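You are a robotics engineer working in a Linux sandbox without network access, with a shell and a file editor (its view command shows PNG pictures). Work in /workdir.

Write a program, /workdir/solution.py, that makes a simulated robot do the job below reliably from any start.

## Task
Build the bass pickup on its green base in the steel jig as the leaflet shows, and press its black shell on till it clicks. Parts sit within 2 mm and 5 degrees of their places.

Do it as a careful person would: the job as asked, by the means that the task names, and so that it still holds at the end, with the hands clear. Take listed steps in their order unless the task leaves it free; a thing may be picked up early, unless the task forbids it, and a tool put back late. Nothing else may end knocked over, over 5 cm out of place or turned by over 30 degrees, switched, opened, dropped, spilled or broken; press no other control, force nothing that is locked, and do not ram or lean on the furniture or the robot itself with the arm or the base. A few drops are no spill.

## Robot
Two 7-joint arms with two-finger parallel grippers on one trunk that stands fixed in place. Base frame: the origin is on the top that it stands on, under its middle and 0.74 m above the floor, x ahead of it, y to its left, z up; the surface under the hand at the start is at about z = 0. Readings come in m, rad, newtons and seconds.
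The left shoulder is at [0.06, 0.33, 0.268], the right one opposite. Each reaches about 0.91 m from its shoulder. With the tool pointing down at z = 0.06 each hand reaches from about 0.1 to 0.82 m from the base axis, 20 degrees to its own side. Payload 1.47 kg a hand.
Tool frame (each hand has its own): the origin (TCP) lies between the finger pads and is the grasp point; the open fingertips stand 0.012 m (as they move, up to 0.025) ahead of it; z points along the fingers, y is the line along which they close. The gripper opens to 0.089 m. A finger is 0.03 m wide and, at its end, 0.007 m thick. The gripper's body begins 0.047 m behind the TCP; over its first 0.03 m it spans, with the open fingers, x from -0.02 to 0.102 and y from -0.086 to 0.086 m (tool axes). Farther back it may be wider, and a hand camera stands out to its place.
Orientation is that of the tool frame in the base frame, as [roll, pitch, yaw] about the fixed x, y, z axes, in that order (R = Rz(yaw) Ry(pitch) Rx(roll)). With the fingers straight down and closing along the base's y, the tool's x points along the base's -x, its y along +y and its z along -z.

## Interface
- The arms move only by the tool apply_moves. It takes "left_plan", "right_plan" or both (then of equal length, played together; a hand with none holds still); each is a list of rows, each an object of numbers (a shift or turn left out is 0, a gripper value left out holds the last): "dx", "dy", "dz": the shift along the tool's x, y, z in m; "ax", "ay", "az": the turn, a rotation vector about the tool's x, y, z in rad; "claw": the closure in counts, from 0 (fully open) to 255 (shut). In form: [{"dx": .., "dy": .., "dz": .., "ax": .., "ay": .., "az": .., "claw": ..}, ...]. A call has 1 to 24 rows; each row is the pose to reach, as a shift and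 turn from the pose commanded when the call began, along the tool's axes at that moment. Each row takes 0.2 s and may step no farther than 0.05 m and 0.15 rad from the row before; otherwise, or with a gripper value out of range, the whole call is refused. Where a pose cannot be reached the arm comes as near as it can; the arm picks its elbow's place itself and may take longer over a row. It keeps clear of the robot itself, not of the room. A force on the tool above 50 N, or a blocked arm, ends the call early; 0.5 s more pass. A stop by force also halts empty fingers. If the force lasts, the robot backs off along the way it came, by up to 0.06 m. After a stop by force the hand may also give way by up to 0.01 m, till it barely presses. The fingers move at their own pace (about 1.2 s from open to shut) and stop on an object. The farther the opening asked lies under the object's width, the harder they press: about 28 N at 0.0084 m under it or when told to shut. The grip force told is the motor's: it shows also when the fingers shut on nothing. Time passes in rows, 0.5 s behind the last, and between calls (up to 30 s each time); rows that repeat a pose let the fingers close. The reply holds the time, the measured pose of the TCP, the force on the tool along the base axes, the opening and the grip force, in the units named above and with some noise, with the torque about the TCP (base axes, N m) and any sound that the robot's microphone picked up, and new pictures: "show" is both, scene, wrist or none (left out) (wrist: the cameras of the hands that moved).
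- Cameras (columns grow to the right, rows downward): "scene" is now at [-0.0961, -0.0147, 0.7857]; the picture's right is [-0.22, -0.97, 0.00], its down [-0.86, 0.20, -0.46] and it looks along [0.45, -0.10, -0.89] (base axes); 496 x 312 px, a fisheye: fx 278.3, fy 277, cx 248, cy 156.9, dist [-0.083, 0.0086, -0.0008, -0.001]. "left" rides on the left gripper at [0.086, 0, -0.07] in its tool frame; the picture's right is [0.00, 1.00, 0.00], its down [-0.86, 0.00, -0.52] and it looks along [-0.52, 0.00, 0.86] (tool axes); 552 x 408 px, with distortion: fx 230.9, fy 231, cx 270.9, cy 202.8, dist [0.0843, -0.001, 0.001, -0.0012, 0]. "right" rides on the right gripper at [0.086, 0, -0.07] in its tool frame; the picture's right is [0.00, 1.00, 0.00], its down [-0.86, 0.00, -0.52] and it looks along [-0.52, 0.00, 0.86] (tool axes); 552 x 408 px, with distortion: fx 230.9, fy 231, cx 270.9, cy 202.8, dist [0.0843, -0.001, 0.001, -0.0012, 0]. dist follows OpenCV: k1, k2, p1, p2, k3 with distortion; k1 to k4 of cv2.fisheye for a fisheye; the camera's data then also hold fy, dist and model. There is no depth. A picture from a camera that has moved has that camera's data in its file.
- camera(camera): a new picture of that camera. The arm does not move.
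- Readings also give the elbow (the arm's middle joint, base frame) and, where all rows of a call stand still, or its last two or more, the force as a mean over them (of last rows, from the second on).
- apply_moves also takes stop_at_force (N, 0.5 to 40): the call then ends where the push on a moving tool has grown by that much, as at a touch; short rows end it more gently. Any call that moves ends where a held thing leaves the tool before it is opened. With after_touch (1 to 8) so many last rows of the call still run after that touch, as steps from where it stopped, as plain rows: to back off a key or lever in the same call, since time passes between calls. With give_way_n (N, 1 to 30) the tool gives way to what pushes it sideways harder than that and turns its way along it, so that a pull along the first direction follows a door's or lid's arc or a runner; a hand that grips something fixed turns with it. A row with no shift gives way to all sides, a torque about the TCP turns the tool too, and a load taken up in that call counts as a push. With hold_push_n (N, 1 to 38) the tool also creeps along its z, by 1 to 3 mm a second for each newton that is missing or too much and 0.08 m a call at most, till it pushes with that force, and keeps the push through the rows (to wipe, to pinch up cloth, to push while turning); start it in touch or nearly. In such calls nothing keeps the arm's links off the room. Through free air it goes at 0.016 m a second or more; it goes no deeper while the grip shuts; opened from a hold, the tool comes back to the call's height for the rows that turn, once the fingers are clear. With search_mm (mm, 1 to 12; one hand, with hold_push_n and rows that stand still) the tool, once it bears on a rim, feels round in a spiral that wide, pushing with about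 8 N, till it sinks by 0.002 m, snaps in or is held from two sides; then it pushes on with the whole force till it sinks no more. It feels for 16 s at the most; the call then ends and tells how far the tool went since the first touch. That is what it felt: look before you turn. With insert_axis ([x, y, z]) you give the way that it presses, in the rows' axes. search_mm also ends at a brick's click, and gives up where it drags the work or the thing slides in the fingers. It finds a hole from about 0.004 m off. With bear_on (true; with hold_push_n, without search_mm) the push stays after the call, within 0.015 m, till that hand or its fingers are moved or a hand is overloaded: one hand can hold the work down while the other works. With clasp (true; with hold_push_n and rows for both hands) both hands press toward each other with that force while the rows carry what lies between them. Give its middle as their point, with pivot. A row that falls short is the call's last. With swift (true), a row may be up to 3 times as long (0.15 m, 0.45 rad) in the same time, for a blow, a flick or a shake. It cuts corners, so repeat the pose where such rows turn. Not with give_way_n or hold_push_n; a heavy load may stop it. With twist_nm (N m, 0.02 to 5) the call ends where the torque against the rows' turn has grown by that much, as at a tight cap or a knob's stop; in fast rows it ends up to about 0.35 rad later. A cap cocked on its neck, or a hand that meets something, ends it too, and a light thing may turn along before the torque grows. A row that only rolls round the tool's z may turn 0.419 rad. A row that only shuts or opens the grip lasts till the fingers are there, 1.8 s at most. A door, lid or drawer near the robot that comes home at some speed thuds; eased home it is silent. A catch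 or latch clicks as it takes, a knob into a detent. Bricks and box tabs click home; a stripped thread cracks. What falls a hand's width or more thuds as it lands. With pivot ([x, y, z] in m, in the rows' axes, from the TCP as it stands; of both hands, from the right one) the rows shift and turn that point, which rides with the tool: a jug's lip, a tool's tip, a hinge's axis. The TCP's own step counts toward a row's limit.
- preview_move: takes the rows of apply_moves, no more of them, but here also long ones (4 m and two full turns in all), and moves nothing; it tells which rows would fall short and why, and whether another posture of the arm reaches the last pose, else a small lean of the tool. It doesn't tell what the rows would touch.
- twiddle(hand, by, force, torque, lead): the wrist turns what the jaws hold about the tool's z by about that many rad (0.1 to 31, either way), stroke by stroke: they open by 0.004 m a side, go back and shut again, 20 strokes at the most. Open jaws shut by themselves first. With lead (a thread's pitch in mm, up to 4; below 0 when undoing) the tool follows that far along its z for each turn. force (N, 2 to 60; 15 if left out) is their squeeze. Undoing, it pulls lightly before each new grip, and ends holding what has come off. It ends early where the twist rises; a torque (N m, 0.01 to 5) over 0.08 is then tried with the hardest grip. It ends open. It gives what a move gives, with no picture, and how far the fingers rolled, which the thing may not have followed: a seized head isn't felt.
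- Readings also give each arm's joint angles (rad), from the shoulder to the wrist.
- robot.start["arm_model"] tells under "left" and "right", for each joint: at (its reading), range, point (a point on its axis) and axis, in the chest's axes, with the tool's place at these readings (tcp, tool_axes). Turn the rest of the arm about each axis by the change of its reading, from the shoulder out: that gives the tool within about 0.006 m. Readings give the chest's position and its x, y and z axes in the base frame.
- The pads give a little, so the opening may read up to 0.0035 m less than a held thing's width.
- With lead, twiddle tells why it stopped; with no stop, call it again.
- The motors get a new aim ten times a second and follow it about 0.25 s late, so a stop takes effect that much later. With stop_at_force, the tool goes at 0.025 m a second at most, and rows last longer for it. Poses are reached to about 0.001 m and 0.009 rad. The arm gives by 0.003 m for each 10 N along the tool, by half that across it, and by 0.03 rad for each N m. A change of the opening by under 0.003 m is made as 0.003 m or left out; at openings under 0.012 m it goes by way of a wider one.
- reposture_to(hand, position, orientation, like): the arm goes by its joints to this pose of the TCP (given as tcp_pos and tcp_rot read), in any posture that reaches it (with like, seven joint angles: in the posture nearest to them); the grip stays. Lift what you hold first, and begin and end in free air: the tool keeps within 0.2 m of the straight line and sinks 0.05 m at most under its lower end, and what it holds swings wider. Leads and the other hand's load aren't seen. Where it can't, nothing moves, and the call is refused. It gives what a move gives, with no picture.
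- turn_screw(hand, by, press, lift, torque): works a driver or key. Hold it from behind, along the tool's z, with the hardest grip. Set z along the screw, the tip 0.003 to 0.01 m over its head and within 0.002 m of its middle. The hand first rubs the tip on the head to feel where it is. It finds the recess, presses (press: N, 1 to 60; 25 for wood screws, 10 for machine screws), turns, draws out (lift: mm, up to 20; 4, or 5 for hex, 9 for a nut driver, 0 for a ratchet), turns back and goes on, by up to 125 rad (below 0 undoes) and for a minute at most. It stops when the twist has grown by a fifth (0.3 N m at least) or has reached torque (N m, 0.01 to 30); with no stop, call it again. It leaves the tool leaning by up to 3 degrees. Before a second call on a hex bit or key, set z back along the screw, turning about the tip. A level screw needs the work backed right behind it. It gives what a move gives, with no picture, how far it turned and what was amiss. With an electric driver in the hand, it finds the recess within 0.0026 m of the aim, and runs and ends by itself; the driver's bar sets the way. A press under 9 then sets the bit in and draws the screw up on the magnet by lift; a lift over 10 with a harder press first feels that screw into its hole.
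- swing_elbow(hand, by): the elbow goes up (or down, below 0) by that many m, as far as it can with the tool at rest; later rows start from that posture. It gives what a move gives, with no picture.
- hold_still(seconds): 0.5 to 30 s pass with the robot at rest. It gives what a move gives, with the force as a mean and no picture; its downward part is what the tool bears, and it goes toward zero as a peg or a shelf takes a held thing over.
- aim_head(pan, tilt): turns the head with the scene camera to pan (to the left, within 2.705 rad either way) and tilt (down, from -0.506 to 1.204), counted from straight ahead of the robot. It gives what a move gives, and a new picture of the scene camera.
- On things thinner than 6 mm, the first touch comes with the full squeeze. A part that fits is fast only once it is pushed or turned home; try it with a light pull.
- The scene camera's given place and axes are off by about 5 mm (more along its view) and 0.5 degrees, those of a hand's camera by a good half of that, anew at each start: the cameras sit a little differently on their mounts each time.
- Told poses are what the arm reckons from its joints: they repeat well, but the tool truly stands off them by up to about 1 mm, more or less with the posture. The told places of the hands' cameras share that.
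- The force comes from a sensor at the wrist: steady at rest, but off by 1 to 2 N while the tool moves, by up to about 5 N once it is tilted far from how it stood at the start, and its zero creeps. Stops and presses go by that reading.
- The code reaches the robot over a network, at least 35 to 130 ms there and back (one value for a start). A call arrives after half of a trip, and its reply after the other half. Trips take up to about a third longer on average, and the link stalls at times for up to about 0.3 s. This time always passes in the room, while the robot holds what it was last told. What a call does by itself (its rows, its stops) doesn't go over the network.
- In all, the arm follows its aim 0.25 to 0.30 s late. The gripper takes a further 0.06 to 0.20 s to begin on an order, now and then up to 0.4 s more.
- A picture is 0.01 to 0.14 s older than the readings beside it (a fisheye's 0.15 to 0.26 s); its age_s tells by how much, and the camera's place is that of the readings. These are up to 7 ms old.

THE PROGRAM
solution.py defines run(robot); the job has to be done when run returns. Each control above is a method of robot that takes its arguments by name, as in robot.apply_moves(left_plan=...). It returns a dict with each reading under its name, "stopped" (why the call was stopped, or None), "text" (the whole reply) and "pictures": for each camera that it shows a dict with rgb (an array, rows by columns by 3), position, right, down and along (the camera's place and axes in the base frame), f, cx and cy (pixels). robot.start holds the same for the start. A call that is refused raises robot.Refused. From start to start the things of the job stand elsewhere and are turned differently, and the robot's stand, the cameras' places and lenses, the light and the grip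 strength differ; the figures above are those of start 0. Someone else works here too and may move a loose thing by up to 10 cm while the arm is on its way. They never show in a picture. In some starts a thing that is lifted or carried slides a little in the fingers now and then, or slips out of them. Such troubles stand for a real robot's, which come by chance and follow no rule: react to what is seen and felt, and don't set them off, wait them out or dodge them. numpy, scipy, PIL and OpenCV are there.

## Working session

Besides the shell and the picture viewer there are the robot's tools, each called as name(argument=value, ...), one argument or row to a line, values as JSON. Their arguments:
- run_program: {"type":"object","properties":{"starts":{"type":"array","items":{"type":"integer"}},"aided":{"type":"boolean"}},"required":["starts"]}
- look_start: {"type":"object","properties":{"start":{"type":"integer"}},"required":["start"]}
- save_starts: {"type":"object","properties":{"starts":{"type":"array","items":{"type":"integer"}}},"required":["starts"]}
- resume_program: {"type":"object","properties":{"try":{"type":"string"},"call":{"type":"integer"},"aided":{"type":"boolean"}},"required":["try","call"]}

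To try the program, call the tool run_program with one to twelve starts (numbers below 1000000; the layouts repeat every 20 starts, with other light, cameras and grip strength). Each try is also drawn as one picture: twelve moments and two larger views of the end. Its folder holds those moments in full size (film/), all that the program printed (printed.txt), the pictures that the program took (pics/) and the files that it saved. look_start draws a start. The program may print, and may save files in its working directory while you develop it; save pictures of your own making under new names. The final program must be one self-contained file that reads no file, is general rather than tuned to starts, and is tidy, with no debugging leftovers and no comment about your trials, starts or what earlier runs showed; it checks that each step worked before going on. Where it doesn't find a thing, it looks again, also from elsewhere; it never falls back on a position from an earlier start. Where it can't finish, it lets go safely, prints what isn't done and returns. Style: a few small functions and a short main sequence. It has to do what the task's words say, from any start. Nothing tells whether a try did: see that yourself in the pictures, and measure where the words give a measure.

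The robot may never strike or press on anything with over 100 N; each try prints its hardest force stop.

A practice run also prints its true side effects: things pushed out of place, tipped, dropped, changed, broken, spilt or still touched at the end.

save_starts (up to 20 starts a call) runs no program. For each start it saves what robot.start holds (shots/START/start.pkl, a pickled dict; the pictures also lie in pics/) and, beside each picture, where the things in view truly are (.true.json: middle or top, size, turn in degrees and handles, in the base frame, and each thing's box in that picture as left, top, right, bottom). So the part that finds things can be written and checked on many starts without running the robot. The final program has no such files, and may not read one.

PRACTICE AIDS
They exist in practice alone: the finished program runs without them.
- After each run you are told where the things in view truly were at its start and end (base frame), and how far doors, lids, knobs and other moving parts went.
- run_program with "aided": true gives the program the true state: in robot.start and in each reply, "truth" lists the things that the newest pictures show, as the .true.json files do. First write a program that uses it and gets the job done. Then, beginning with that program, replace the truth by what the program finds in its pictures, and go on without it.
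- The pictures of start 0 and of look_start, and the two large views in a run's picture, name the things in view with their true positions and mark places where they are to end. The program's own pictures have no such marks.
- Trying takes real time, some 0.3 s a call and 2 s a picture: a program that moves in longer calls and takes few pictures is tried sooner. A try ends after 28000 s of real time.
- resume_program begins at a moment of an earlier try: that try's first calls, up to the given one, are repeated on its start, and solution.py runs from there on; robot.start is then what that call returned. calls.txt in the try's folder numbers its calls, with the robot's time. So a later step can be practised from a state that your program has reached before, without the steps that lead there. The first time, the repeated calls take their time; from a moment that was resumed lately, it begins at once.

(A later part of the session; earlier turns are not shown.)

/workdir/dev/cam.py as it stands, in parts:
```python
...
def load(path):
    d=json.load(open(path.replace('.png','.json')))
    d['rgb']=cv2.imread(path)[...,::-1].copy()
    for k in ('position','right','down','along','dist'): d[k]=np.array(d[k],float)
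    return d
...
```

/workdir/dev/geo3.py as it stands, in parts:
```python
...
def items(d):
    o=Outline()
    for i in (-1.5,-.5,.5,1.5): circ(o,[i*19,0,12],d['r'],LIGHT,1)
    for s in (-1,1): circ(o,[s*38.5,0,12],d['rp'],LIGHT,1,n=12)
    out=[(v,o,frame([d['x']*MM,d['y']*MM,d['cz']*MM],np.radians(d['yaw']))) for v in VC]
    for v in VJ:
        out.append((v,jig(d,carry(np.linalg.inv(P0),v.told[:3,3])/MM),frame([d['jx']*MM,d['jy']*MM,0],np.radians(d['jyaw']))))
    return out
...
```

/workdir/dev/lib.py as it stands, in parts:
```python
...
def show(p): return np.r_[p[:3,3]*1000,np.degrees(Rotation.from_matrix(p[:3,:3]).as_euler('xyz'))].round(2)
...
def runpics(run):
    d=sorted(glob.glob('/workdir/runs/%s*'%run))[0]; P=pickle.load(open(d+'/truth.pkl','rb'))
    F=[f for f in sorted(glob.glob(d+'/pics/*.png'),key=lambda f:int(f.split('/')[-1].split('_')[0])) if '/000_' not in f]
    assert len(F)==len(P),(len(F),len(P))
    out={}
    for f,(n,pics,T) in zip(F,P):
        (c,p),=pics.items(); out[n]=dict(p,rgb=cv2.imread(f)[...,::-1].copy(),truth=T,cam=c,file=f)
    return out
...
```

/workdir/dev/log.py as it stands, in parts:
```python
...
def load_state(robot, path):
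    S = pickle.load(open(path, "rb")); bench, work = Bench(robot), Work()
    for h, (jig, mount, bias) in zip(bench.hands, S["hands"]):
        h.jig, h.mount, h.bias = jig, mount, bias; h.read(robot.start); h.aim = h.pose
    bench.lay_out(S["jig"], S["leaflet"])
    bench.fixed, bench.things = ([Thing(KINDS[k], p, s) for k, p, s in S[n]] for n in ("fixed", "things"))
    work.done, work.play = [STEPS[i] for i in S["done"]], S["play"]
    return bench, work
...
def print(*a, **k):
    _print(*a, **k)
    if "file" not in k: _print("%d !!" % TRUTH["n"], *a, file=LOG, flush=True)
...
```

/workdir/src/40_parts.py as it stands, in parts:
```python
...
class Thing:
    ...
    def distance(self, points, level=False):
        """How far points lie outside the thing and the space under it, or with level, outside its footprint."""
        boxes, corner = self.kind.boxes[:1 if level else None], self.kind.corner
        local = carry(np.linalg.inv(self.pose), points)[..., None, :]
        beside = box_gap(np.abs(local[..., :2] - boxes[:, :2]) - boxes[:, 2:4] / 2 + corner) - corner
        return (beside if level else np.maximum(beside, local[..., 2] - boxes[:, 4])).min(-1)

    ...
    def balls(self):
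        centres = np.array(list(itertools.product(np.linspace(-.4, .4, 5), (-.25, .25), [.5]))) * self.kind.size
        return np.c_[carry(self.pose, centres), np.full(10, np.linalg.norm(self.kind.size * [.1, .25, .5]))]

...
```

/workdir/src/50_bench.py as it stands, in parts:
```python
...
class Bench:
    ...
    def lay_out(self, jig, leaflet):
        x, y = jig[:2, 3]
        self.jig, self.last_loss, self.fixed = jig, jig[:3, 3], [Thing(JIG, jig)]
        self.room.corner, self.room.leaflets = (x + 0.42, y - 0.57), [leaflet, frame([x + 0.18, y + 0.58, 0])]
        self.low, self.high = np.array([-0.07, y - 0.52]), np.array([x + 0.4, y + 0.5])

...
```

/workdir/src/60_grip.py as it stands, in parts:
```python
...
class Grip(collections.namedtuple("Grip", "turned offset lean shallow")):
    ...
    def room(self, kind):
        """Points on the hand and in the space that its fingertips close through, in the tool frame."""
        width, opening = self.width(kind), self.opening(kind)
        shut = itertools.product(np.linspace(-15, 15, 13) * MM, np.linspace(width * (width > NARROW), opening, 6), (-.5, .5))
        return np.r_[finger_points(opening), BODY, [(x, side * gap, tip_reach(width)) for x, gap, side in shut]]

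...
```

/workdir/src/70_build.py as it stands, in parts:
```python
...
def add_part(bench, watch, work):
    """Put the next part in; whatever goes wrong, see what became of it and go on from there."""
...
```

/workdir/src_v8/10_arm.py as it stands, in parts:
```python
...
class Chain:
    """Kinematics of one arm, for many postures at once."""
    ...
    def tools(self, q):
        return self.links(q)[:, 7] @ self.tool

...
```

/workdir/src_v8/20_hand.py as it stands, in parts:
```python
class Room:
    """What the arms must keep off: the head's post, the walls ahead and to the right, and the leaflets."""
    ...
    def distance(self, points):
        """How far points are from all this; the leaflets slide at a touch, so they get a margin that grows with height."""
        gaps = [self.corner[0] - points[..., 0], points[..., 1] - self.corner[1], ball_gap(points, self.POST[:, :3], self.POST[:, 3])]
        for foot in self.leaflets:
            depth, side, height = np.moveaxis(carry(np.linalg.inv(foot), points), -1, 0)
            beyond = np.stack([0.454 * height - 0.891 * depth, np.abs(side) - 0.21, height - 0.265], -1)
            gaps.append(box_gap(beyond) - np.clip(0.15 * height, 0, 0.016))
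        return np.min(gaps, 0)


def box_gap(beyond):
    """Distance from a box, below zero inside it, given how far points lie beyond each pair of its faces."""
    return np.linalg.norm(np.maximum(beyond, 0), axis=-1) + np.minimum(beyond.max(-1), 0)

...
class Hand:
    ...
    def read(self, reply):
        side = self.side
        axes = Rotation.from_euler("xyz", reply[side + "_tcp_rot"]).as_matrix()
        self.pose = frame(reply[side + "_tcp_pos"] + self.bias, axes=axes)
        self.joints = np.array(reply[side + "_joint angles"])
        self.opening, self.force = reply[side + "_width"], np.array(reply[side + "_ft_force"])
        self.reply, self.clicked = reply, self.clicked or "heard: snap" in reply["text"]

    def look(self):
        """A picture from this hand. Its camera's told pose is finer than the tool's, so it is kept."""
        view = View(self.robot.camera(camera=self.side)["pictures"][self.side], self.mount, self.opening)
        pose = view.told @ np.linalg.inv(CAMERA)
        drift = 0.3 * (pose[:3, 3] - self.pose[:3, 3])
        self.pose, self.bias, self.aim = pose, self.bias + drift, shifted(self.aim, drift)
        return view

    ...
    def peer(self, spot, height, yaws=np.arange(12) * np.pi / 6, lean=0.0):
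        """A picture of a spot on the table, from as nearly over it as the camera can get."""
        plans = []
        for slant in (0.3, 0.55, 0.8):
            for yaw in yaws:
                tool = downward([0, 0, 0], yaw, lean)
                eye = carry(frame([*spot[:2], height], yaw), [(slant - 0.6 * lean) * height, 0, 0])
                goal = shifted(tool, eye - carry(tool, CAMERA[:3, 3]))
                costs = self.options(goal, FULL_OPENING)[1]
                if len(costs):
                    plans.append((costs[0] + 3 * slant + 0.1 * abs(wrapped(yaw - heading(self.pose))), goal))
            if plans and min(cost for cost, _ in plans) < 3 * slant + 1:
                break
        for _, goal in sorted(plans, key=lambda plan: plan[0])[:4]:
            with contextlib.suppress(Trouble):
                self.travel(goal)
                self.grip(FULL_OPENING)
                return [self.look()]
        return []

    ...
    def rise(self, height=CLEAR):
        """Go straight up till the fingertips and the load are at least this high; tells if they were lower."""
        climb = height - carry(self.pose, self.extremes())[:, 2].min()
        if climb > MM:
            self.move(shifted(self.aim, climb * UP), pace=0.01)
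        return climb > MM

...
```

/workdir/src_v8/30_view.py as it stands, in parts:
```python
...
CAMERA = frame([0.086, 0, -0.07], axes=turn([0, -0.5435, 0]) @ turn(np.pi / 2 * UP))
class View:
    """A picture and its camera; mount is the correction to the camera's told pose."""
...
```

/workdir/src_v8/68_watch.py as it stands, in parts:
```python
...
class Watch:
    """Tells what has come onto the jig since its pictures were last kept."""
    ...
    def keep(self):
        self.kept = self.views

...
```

View /workdir/tmp/a.png

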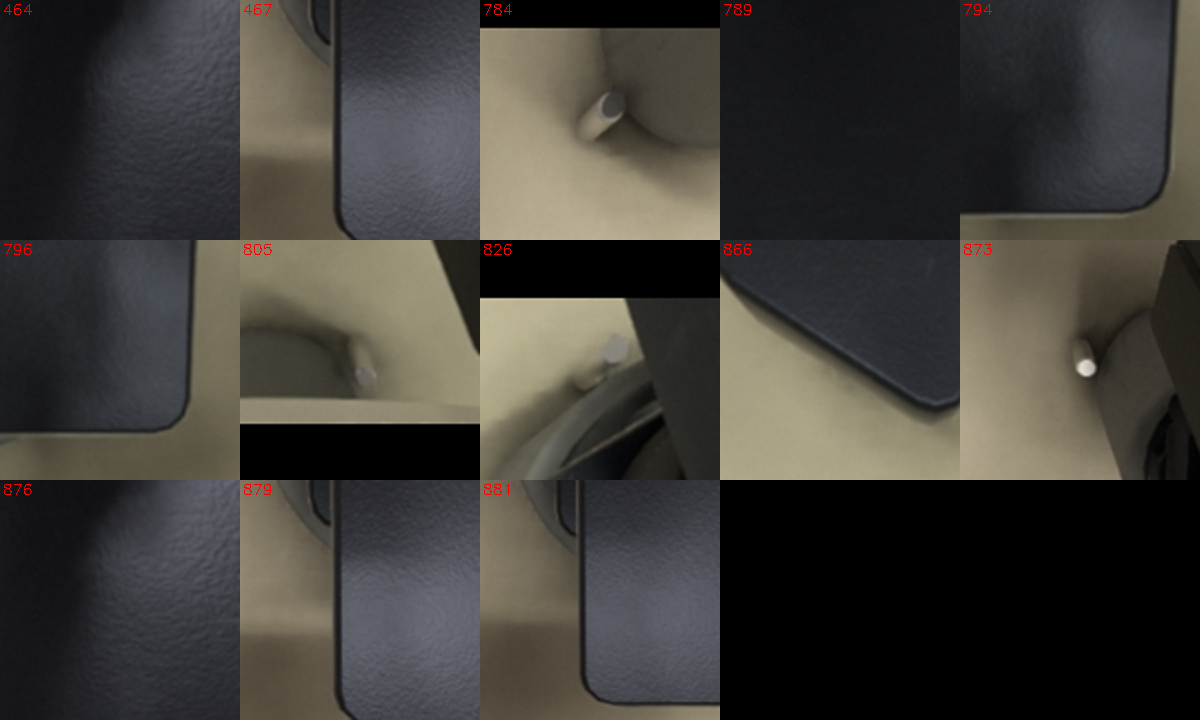

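```bash
cd /workdir/dev; grep -n -B3 -A3 "832   STOP" ../runs/061_start120/log.txt | cut -c1-220; sed -n 826,836p ../runs/061_start120/calls.txt; grep -h "STOP" ../runs/06*/log.txt ../runs/05[5-9]*/log.txt | cut -c1-200; ls ../shots | head -30 | tr '\n' ' '; cat > t120b.py <<'E'
from lib import *
import pickle
st=pickle.load(open(sorted(glob.glob('/workdir/shots/*/start.pkl'))[0],'rb'))
c=Chain(st,'right'); q=np.array([[1.92,-0.71,0.18,2.94,0.02,1.11,2.51]])
C,R=c.balls(q,0.089); room=Room(); room.corner=(.241+.42,.04-.57)
print(show(c.tools(q)[0])); print(c.limits.T)
print(np.c_[C[0]*1000,R*1000,(room.distance(C[0])-R)*1000].round())
P=runpics('061_start120')
for n,p in P.items():
    if 826<=n<=845: T=View(p).told@np.linalg.inv(CAMERA); print(n,p['cam'],show(T))
E
python t120b.py
```

```text
227-805   REFUSED left [179.0 350.3 202.4] (-0.04 -1.51 0.15 2.99 -0.02 1.67 -0.02) it found no way there; nothing moved
228-805   REFUSED left [179.0 350.3 202.4] (0.06 -1.55 0.09 3.00 -0.09 1.68 0.05) it found no way there; nothing moved
229-805   REFUSED left [179.0 350.3 202.4] (0.12 -1.57 0.05 3.00 -0.12 1.69 0.10) it found no way there; nothing moved
230:832   STOP reposture_to right [-16.7 -155.1 118.2] (1.92 -0.71 0.18 2.94 0.02 1.11 2.51) stopped (right hand): the arm was blocked; the commanded pose is now the measured one
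231-879 !! the pole piece is no longer at [ 0.058 -0.023  0.   ]
232-899 !! no pole piece was found within reach; not done: pole piece, shell, pressing the shell home
826 1587.1 s camera
827 1592.4 s reposture_to
828 1594.9 s reposture_to
829 1597.6 s reposture_to
830 1597.7 s camera
831 1603.0 s reposture_to
832 1605.3 s reposture_to
833 1607.6 s reposture_to
834 1611.1 s reposture_to
835 1614.2 s reposture_to
836 1614.3 s camera
274   STOP apply_moves right [239.3 291.0 114.1] (0.89 0.81 0.60 1.33 -0.47 1.15 -1.61) out of reach
178   STOP apply_moves right [216.5 220.3 101.3] (1.26 0.48 0.04 1.78 -0.02 0.89 0.05) out of reach
832   STOP reposture_to right [-16.7 -155.1 118.2] (1.92 -0.71 0.18 2.94 0.02 1.11 2.51) stopped (right hand): the arm was blocked; the commanded pose is now the measured one
1388   STOP reposture_to right [204.2 -108.4 81.4] (1.23 -0.43 -0.73 2.95 0.60 0.71 -0.85) stopped (right hand): the arm was blocked; the commanded pose is now the measured one
453   STOP apply_moves right [313.2 -375.0 32.3] (-0.19 -0.26 0.01 3.00 0.01 0.39 1.41) stopped in row 1 (right hand): the force on the tool passed its limit at 50 N (the readings are from after the
132   STOP apply_moves right [189.7 201.2 115.9] (0.50 0.61 0.98 1.85 -0.60 1.01 -0.37) out of reach
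133   STOP apply_moves right [189.6 201.2 115.7] (0.50 0.61 0.98 1.85 -0.60 1.01 -0.37) out of reach
0 1 10 11 12 13 14 15 16 17 18 19 2 3 4 5 6 7 8 9 [ -17.34 -153.95  118.03  177.76  -12.89  -27.01]
[[-3.054 -2.025 -3.054 -0.052 -3.054 -1.658 -3.054]
 [ 3.054  2.059  3.054  3.159  3.054  3.107  3.054]]
[[  60. -330.   58.   55.  145.]
 [  60. -330.  128.   50.  150.]
 [  60. -330.  198.   50.  150.]
 [  60. -330.  268.   55.  145.]
 [ -13. -357.  268.   52.  121.]
 [  14. -409.  336.   50.   71.]
 [  80. -399.  351.   52.   79.]
 [ 100. -440.  404.   48.   42.]
 [ 105. -464.  463.   50.   16.]
 [ 112. -471.  525.   55.    4.]
 [ 163. -444.  532.   50.   36.]
 [ 135. -396.  535.   48.   86.]
 [  98. -343.  535.   50.  137.]
 [  42. -359.  519.   50.  121.]
 [  18. -301.  469.   45.  184.]
 [  14. -240.  428.   45.  169.]
 [  17. -169.  382.   40.  103.]
 [ -29. -187.  374.   42.  118.]
 [ -59. -125.  360.   42.   64.]
 [ -50. -129.  296.   42.   65.]
 [ -42. -136.  250.   42.   69.]
 [ -41. -158.  202.   32.  101.]
 [ -24. -126.  200.   32.   67.]
 [  43. -182.  212.   24.  138.]
 [  14. -165.  243.   18.  121.]
 [ -54. -205.  161.   22.  159.]
 [   4.  -92.  157.   22.   44.]
 [ -45. -201.  132.   15.  161.]
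 [   6. -104.  128.   15.   63.]]
826 left [ -13.21  137.88  105.03 -179.79  -20.08  -29.98]
830 right [ 491.73 -390.03  104.42 -179.94  -19.88    0.09]
836 right [  19.75 -182.22  104.13  179.93  -19.88  -89.94]
839 right [ 223.78 -371.02  104.19  179.8   -20.02 -149.94]
842 left [ 326.82  477.25  105.04 -179.69  -19.87  -30.33]
844 left [189.87 497.19 104.34 179.79 -19.87 -90.03]
```

```bash
cd /workdir/dev; f=$(grep -l "1388   STOP" ../runs/06*/log.txt ../runs/05[5-9]*/log.txt); echo $f; grep -B6 -A5 "1388   STOP" $f | cut -c1-200; grep "jig right" $f | cut -c1-80; cat > t120b.py <<'E'
from lib import *
import pickle
st=pickle.load(open(sorted(glob.glob('/workdir/shots/*/start.pkl'))[0],'rb'))
c=Chain(st,'right'); q=np.array([[1.23,-0.43,-0.73,2.95,0.60,0.71,-0.85]])
C,R=c.balls(q,0.089)
print(show(c.tools(q)[0]))
print(np.c_[C[0]*1000,R*1000].round()[6:20].T)
E
python t120b.py; grep -c "arm was blocked" ../runs/0[2-6]*/log.txt | grep -v ":0"
```

```text
../runs/055_start100/log.txt
1361   fit <158.3 -84.2 -0.0|-0.0 -0.0 26.6> 0.48 1 TRUE [0.2 -1.0 -1.0] yaw 87 tilt 90
1364   down [-0.1 0.3 1.6] [0.2 -0.3 0.8] True
1369   put <160.0 -109.8 0.0|0.0 0.0 161.5> [0.2 -0.4 -0.1] [0.2 -0.1 0.0] 9.40
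1374 pick lying pole piece right <159.5 -110.3 0.0|0.0 0.0 156.0> 0.74 0.00 0 0 1.20
1380   fit <159.5 -110.3 -0.0|0.0 -0.0 156.1> 0.45 1 TRUE [-1.2 -0.9 -1.0] yaw -84 tilt 90
1383   down [0.6 0.4 2.2] [0.1 0.2 1.5] True
1388   STOP reposture_to right [204.2 -108.4 81.4] (1.23 -0.43 -0.73 2.95 0.60 0.71 -0.85) stopped (right hand): the arm was blocked; the commanded pose is now the measured one
1392   put <285.0 -309.8 0.0|0.0 0.0 44.9> [0.4 1.6 0.3] [-0.4 -0.2 1.0] 9.40
1397 pick pole piece right <284.5 -308.8 0.0|0.0 0.0 0.0> 0.76 210.00 0 0 0
1402   fit <285.0 -308.4 -0.5|0.0 -0.0 0.0> 0.71 1 TRUE [1.0 0.4 0.5] yaw -61 tilt 0
1405   down [-0.4 0.2 -0.5] [-0.1 -0.5 0.0] False
1409   load <-0.6 0.0 0.2|-0.0 -0.0 -0.0> 0.84 TRUE [-0.6 -0.4 0.7] yaw 89 tilt 0
15 jig right 4 <240.1 40.2 0.3|-0.1 -0.1 -90.0> 0.76 [0.9 -0.6 -2.4 1.7 0.0 -3.4
[ 202.29 -108.77   80.61 -142.56   -7.8    49.7 ]
[[  40.   35.   44.   69.   99.  140.  184.  159.  183.  203.  226.  230.  294.  274.]
 [-371. -401. -416. -432. -479. -445. -402. -348. -311. -295. -284. -238. -227. -195.]
 [ 368.  432.  492.  548.  532.  515.  495.  499.  432.  364.  282.  303.  277.  224.]
 [  52.   48.   50.   55.   50.   48.   50.   50.   45.   45.   40.   42.   42.   42.]]
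../runs/028_start5/log.txt:10
../runs/055_start100/log.txt:1
../runs/061_start120/log.txt:1
```

```bash
cd /workdir; python - <<'E'
def sub(p,a,b):
    s=open(p).read(); assert s.count(a)==1,(p,a,s.count(a)); open(p,'w').write(s.replace(a,b))
sub('src/50_bench.py','(x + 0.42, y - 0.57)','(x + 0.42, y - 0.555)')
sub('src/10_arm.py','''        return np.min(gaps, 0)

''','''        return np.min(gaps, 0)

    def hides(self, spot, eye):
        return self.distance(np.linspace(spot, eye, 20)[6:]).min() < 0.008

''')
sub('src/20_hand.py','''                if len(costs):
''','''                if len(costs) and not self.room.hides([*spot[:2], 0], eye):
''')
E
cat > dev/ex19.py <<'E'


def run(robot):
    bench, work = load_state(robot, "/workdir/runs/061_start120/state_772.pkl")
    watch = Watch(bench)
    for h in bench.hands: h.rise()
    watch.look(); watch.keep()
    bench.last_loss = np.array([.1, -.05, 0])
    try:
        add_part(bench, watch, work)
    except (DeadEnd, Trouble, Slip) as t: print("END", t)
E
./mk.sh dev/ex19.py
```

```text
1661 solution.pyTraceback (most recent call last):
  File "<stdin>", line 4, in <module>
  File "<stdin>", line 2, in sub
AssertionError: ('src/10_arm.py', '        return np.min(gaps, 0)\n\n', 0)
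```

resume_program(
  try="061_start120",
  call=772,
  aided=true,
)

```text
start 120: the program ran to its end; ended at 1566 s after 76 calls; force stops 0; side effects: none; picture: runs/062_start120/film.png
truly, at the start (base frame, m): ferrite bar middle [0.239, 0.249, 0.018], turned -79.0 degrees; keeper bar middle [0.293, 0.259, 0.018], turned -79.0 degrees; keeper bar middle [0.347, 0.269, 0.018], turned -79.0 degrees; pickup coil middle [0.263, -0.085, 0.006], turned 97.0 degrees; pickup coil middle [0.223, -0.245, 0.006], turned 47.0 degrees; pole piece middle [0.361, -0.078, 0.008], turned -6.0 degrees; pole piece middle [0.358, -0.017, 0.008], turned 5.0 degrees; pole piece middle [0.305, 0.14, 0.008], turned 64.0 degrees; pole piece middle [0.387, -0.016, 0.008], turned 164.0 degrees; pole piece middle [0.202, -0.085, 0.008], turned 21.0 degrees; pole piece middle [0.343, -0.327, 0.008], turned 2.0 degrees; pickup shell middle [0.374, 0.057, 0.011], turned 108.0 degrees; pole stand middle [0.366, -0.16, 0.006], turned -90.0 degrees; leaflet middle [0.571, -0.02, 0.133], turned -93.0 degrees; ribbed board middle [0.293, 0.259, 0.007], turned -79.0 degrees; pickup base middle [0.241, 0.04, 0.023], turned -90.0 degrees
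truly, at the end (base frame, m): ferrite bar middle [0.241, 0.04, 0.018], turned 90.0 degrees; keeper bar middle [0.23, 0.04, 0.018], turned -90.0 degrees; keeper bar middle [0.254, 0.04, 0.018], turned -90.0 degrees; pickup coil middle [0.229, 0.04, 0.028], turned 90.0 degrees; pickup coil middle [0.254, 0.04, 0.028], turned 90.0 degrees; pole piece middle [0.254, 0.012, 0.03], turned 162.0 degrees; pole piece middle [0.254, 0.069, 0.03], turned -10.0 degrees; pole piece middle [0.059, -0.021, 0.008], turned 3.0 degrees; pole piece middle [0.254, 0.031, 0.03], turned 69.0 degrees; pole piece middle [0.23, 0.03, 0.03], turned 48.0 degrees; pole piece middle [0.23, 0.012, 0.03], turned -45.0 degrees; pole piece middle [0.229, 0.068, 0.03], turned -76.0 degrees; pickup shell middle [0.374, 0.057, 0.011], turned 108.0 degrees; pickup base middle [0.241, 0.04, 0.023], turned -90.0 degrees; pole stand middle [0.366, -0.16, 0.006], turned -90.0 degrees; ribbed board middle [0.293, 0.259, 0.007], turned -79.0 degrees
the pole piece is no longer at [ 0.057 -0.022  0.   ]
calls 76 pics 18 cpu 51
```

```bash
cd /workdir; cut -c1-150 runs/062_start120/log.txt | grep -v "REFUSED\|stray" | head -50; grep -c REFUSED runs/062_start120/log.txt
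```

```text
7 STEP 12 pole piece
19 !! the pole piece is no longer at [ 0.057 -0.022  0.   ]
24 pick lying pole piece left <268.0 -115.2 0.3|0.0 0.0 177.0> 0.77 180.00 0 0 1.20
30   fit <267.7 -115.3 0.3|0.0 0.0 177.2> 0.32 1 TRUE [-1.3 -0.4 -1.3] yaw 90 tilt 90
33   down [0.3 0.2 1.2] [0.6 -1.0 1.3] False
40   put <235.0 -135.7 0.0|0.0 0.0 5.2> [0.4 0.2 0.4] [1.1 -0.7 -0.8] 9.20
46 pick pole piece left <234.5 -136.2 0.3|0.0 0.0 0.0> 0.85 195.00 0 0 0
51   fit <234.0 -135.5 0.1|-0.0 -0.0 0.0> 0.70 1 TRUE [1.0 0.5 -0.1] yaw 82 tilt 180
54   down [-0.7 0.0 -0.3] [0.9 -0.9 -1.1] False
58   load <-0.7 -0.0 0.2|0.0 -0.1 0.0> 1.00 TRUE [-1.5 0.6 0.0] yaw 67 tilt 179
58   base <-0.2 0.4 0.1|-0.0 -0.0 0.1> 0.47 TRUE [-0.3 0.3 11.7] yaw -0 tilt 0
60   miss [-0.0 -0.1 -0.0] TRUE [-0.7 0.1 14.2] yaw 67 tilt 179
61   in 24.51 24.42 [0.8 -0.7 -0.1] True
72   shows 12 0.96 TRUE [0.9 -1.1 0.8] yaw 72 tilt 180
76   base <0.1 0.5 0.1|-0.0 -0.0 0.1> 0.43 TRUE [-0.8 0.2 12.4] yaw -0 tilt 0
0
```

```bash
cd /workdir; wc -l src/*.py; cat mk.sh; cat src/00_head.py src/10_arm.py
```

```text
   78 src/00_head.py
  111 src/10_arm.py
  255 src/20_hand.py
  152 src/30_view.py
   57 src/35_chart.py
  161 src/40_parts.py
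  205 src/50_bench.py
   91 src/60_grip.py
  165 src/65_pick.py
  106 src/68_watch.py
  197 src/70_build.py
 1578 total
#!/bin/bash
# mk.sh [extra dev files] -> development build;  mk.sh final -> clean build
cd /workdir
if [ "$1" = final ]; then cat src/*.py | grep -v '^ *note(' > solution.py; else cat src/*.py "$@" dev/log.py > solution.py; fi
python -m py_compile solution.py && wc -l solution.py
"""Build the bass pickup in its jig: keeper bars, ferrite bar, coils, pole pieces, shell."""
import collections
import contextlib
import copy
import functools
import heapq
import itertools

import cv2
import numpy as np
from scipy.spatial.transform import Rotation

MM = 0.001
UP = np.array([0.0, 0.0, 1.0])


class Trouble(Exception):
    """A step did not work out."""


class Slip(Exception):
    """The fingers have lost what they held."""


class DeadEnd(Exception):
    """The job cannot be finished."""


def turn(vector):
    return Rotation.from_rotvec(vector).as_matrix()


def unit(vectors):
    return vectors / (np.linalg.norm(vectors, axis=-1, keepdims=True) + 1e-12)


def wrapped(angle):
    return (angle + np.pi) % (2 * np.pi) - np.pi


def frame(position, yaw=0.0, axes=None):
    pose = np.eye(4)
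    pose[:3, :3] = turn(yaw * UP) if axes is None else axes
    pose[:3, 3] = position
    return pose


def downward(position, yaw, lean=0.0):
    """Tool pose with the fingers down and the camera's side toward yaw."""
    return frame(position, axes=turn(yaw * UP) @ turn([np.pi, 0, 0]) @ turn([0, lean, 0]))


def shifted(pose, shift):
    return frame(pose[:3, 3] + shift, axes=pose[:3, :3])


def carry(pose, points):
    return np.asarray(points) @ pose[:3, :3].T + pose[:3, 3]


def heading(pose):
    return np.arctan2(pose[1, 0], pose[0, 0])


def tilt(pose):
    return np.arccos(min(pose[2, 2], 1))


def step_between(a, b):
    """Shift and turn from pose a to pose b, in a's axes."""
    step = np.linalg.inv(a) @ b
    return np.r_[step[:3, 3], Rotation.from_matrix(step[:3, :3]).as_rotvec()]


def stepped(pose, step):
    return pose @ frame(step[:3], axes=turn(step[3:]))


# ---------------------------------------------------------------- arms

# Balls round the upright right arm: the joint that carries each, its place from the shoulder, its radius.
ARM_BALLS = np.array([
    [0, 0, 0, -.21, .055], [0, 0, 0, -.14, .05], [0, 0, 0, -.07, .05], [1, 0, 0, 0, .055],
    [2, 0, .078, 0, .052], [2, 0, .07, .09, .05], [2, 0, .005, .11, .052], [2, 0, 0, .18, .048],
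    [3, .02, 0, .24, .05], [3, .052, -.01, .293, .055], [4, .052, -.068, .293, .05],
    [4, .015, -.066, .335, .048], [4, -.025, -.058, .385, .05], [4, -.025, 0, .40, .05],
    [5, -.025, 0, .48, .045], [5, -.025, -.02, .55, .045], [5, -.025, -.05, .63, .04],
    [6, -.025, 0, .635, .042], [6, -.095, 0, .635, .042], [6, -.101, 0, .70, .042]])
# Balls round the shut hand, in the tool frame; the first column spreads them with the opening.
HAND_BALLS = np.array([
    [0, 0, 0, -.135, .042], [0, 0, .018, -.085, .032], [0, 0, -.018, -.085, .032],
    [0, .086, 0, -.077, .024], [0, .06, 0, -.115, .018],
    [.4, 0, .028, -.042, .022], [-.4, 0, -.028, -.042, .022],
    [.5, 0, .01, -.012, .015], [-.5, 0, -.01, -.012, .015]])
# Points under the camera and along the back of the hand and the wrist, in the tool frame.
BODY = np.array([(.07, 0, -.05), (.1, 0, -.05), *((-.02, y, z) for y in (-.06, -.03, 0, .03, .06) for z in (-.05, -.075)),
                 *((0.4 * z - .012, y, z) for y in (-.04, -.02, 0, .02, .04) for z in (-.09, -.115, -.14, -.165, -.19))])
FINGER = np.array([[0, 0], [7.5, 0], [11, 25], [15, 45], [17, 62], [0, 62]]) * MM  # its section: out from the pad, up from the tip
FULL_OPENING = 0.089


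def tip_reach(opening):
    """How far the fingertips stand ahead of the TCP at this opening."""
    return -0.0297 + np.sqrt(0.055 ** 2 - (opening / 2 - 0.009) ** 2)


def finger_points(opening):
    """Points on both fingers, in the tool frame."""
    x, out, up = (g.ravel() for g in np.meshgrid(np.linspace(-15, 15, 7) * MM, [0, 1], np.arange(5) * 9 * MM))
    points = np.c_[x, opening / 2 + out * np.interp(up, FINGER[1:5, 1], FINGER[1:5, 0]), tip_reach(opening) - up]
    return np.r_[points, points * [1, -1, 1]]


class Chain:
    """Kinematics of one arm, for many postures at once."""

    def __init__(self, start, side):
        model, chest = start["arm_model"][side], np.array(start["chest position"])
        self.limits = np.array(model["range"])
        self.points, self.axes = np.array(model["point"]) + chest, np.array(model["axis"])
        upright = self.links(-np.array([model["at"]]))[0]
        self.tool = upright[7] @ frame(model["tcp"] + chest, axes=np.array(model["tool_axes"]).T)
        self.points = np.array([carry(t, p) for t, p in zip(upright, self.points)])
        self.axes = np.array([t[:3, :3] @ a for t, a in zip(upright, self.axes)])
        self.shoulder = self.points[0]
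        self.arm_balls = ARM_BALLS[:, 1:4] * [1, 1 if side == "right" else -1, 1] + self.shoulder

    def links(self, q):
        links = [np.tile(np.eye(4), (len(q), 1, 1))]
        for point, axis, angles in zip(self.points, self.axes, q.T):
            joint = links[0].copy()
            joint[:, :3, :3] = turn(angles[:, None] * axis)
            joint[:, :3, 3] = point - joint[:, :3, :3] @ point
            links.append(links[-1] @ joint)
        return np.stack(links, 1)

    def tools(self, q):
        return self.links(q)[:, 7] @ self.tool

    def rates(self, links):
        """How the tool shifts and turns with each joint."""
        axes = np.einsum("njab,jb->nja", links[:, :7, :3, :3], self.axes)
        points = np.einsum("njab,jb->nja", links[:, :7, :3, :3], self.points) + links[:, :7, :3, 3]
        tool = links[:, 7] @ self.tool
        return np.concatenate([np.cross(axes, tool[:, None, :3, 3] - points), axes * 0.3], 2)

    def agility(self, q):
        """How far the tool goes for a turn of the joints, in the way in which it goes least."""
        return np.linalg.svd(self.rates(self.links(q)), compute_uv=False)[:, -1]

    def solve(self, q, goals, rounds=25):
        """The postures next to q that reach the goals, and whether they do."""
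        for _ in range(rounds):
            links = self.links(q)
            tool, rates = links[:, 7] @ self.tool, self.rates(links)
            twist = Rotation.from_matrix(goals[..., :3, :3] @ tool[:, :3, :3].mT).as_rotvec()
            miss = np.c_[goals[..., :3, 3] - tool[:, :3, 3], twist * 0.3]
            change = (rates @ np.linalg.solve(rates.mT @ rates + 1e-5 * np.eye(6), miss[..., None]))[..., 0]
            q = q + change / np.maximum(1, 2.5 * np.abs(change).max(1, keepdims=True))
        return q, np.abs(miss).max(1) < 0.5 * MM

    def postures(self, goal):
        """Postures with the elbow up that reach the goal, swung to either side."""
        sense, way = self.axes[0, 2], goal[:3, 3] - self.shoulder
        swing, lean = (g.ravel() for g in np.meshgrid(np.linspace(-2.4, 2.4, 13), [-0.6, -0.2, 0.2, 0.6]))
        bearing = np.arctan2(way[1], way[0])
        seeds = np.tile([0, 0, 0, 2.2, 0, 0.8, 0.0], (len(swing), 1))
        seeds[:, 0], seeds[:, 1], seeds[:, 2] = sense * (bearing - swing), lean, sense * swing
        seeds[:, 6] = sense * wrapped(bearing - heading(goal))
        q, reached = self.solve(seeds, goal)
        middle = self.limits.mean(1)
        q = middle + wrapped(q - middle)
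        return q[reached & (self.slack(q) > 0.06)]

    def slack(self, q):
        return np.minimum(q - self.limits[:, 0], self.limits[:, 1] - q).min(-1)

    def balls(self, q, opening, load=None):
        """Centres and radii of balls that cover the arm, the hand and its load."""
        links = self.links(q)
        owners = links[:, ARM_BALLS[:, 0].astype(int)]
        arm = np.einsum("nsab,sb->nsa", owners[..., :3, :3], self.arm_balls) + owners[..., :3, 3]
        tool = links[:, 7] @ self.tool
        hand = HAND_BALLS[:, 1:] + np.outer(HAND_BALLS[:, 0], [0, opening, 0, 0])
        hand = np.r_[hand, load.balls()] if load else hand
        centres = np.concatenate([arm, hand[:, :3] @ tool[:, :3, :3].mT + tool[:, None, :3, 3]], 1)
        return centres, np.r_[ARM_BALLS[:, 4], hand[:, 3]]
```

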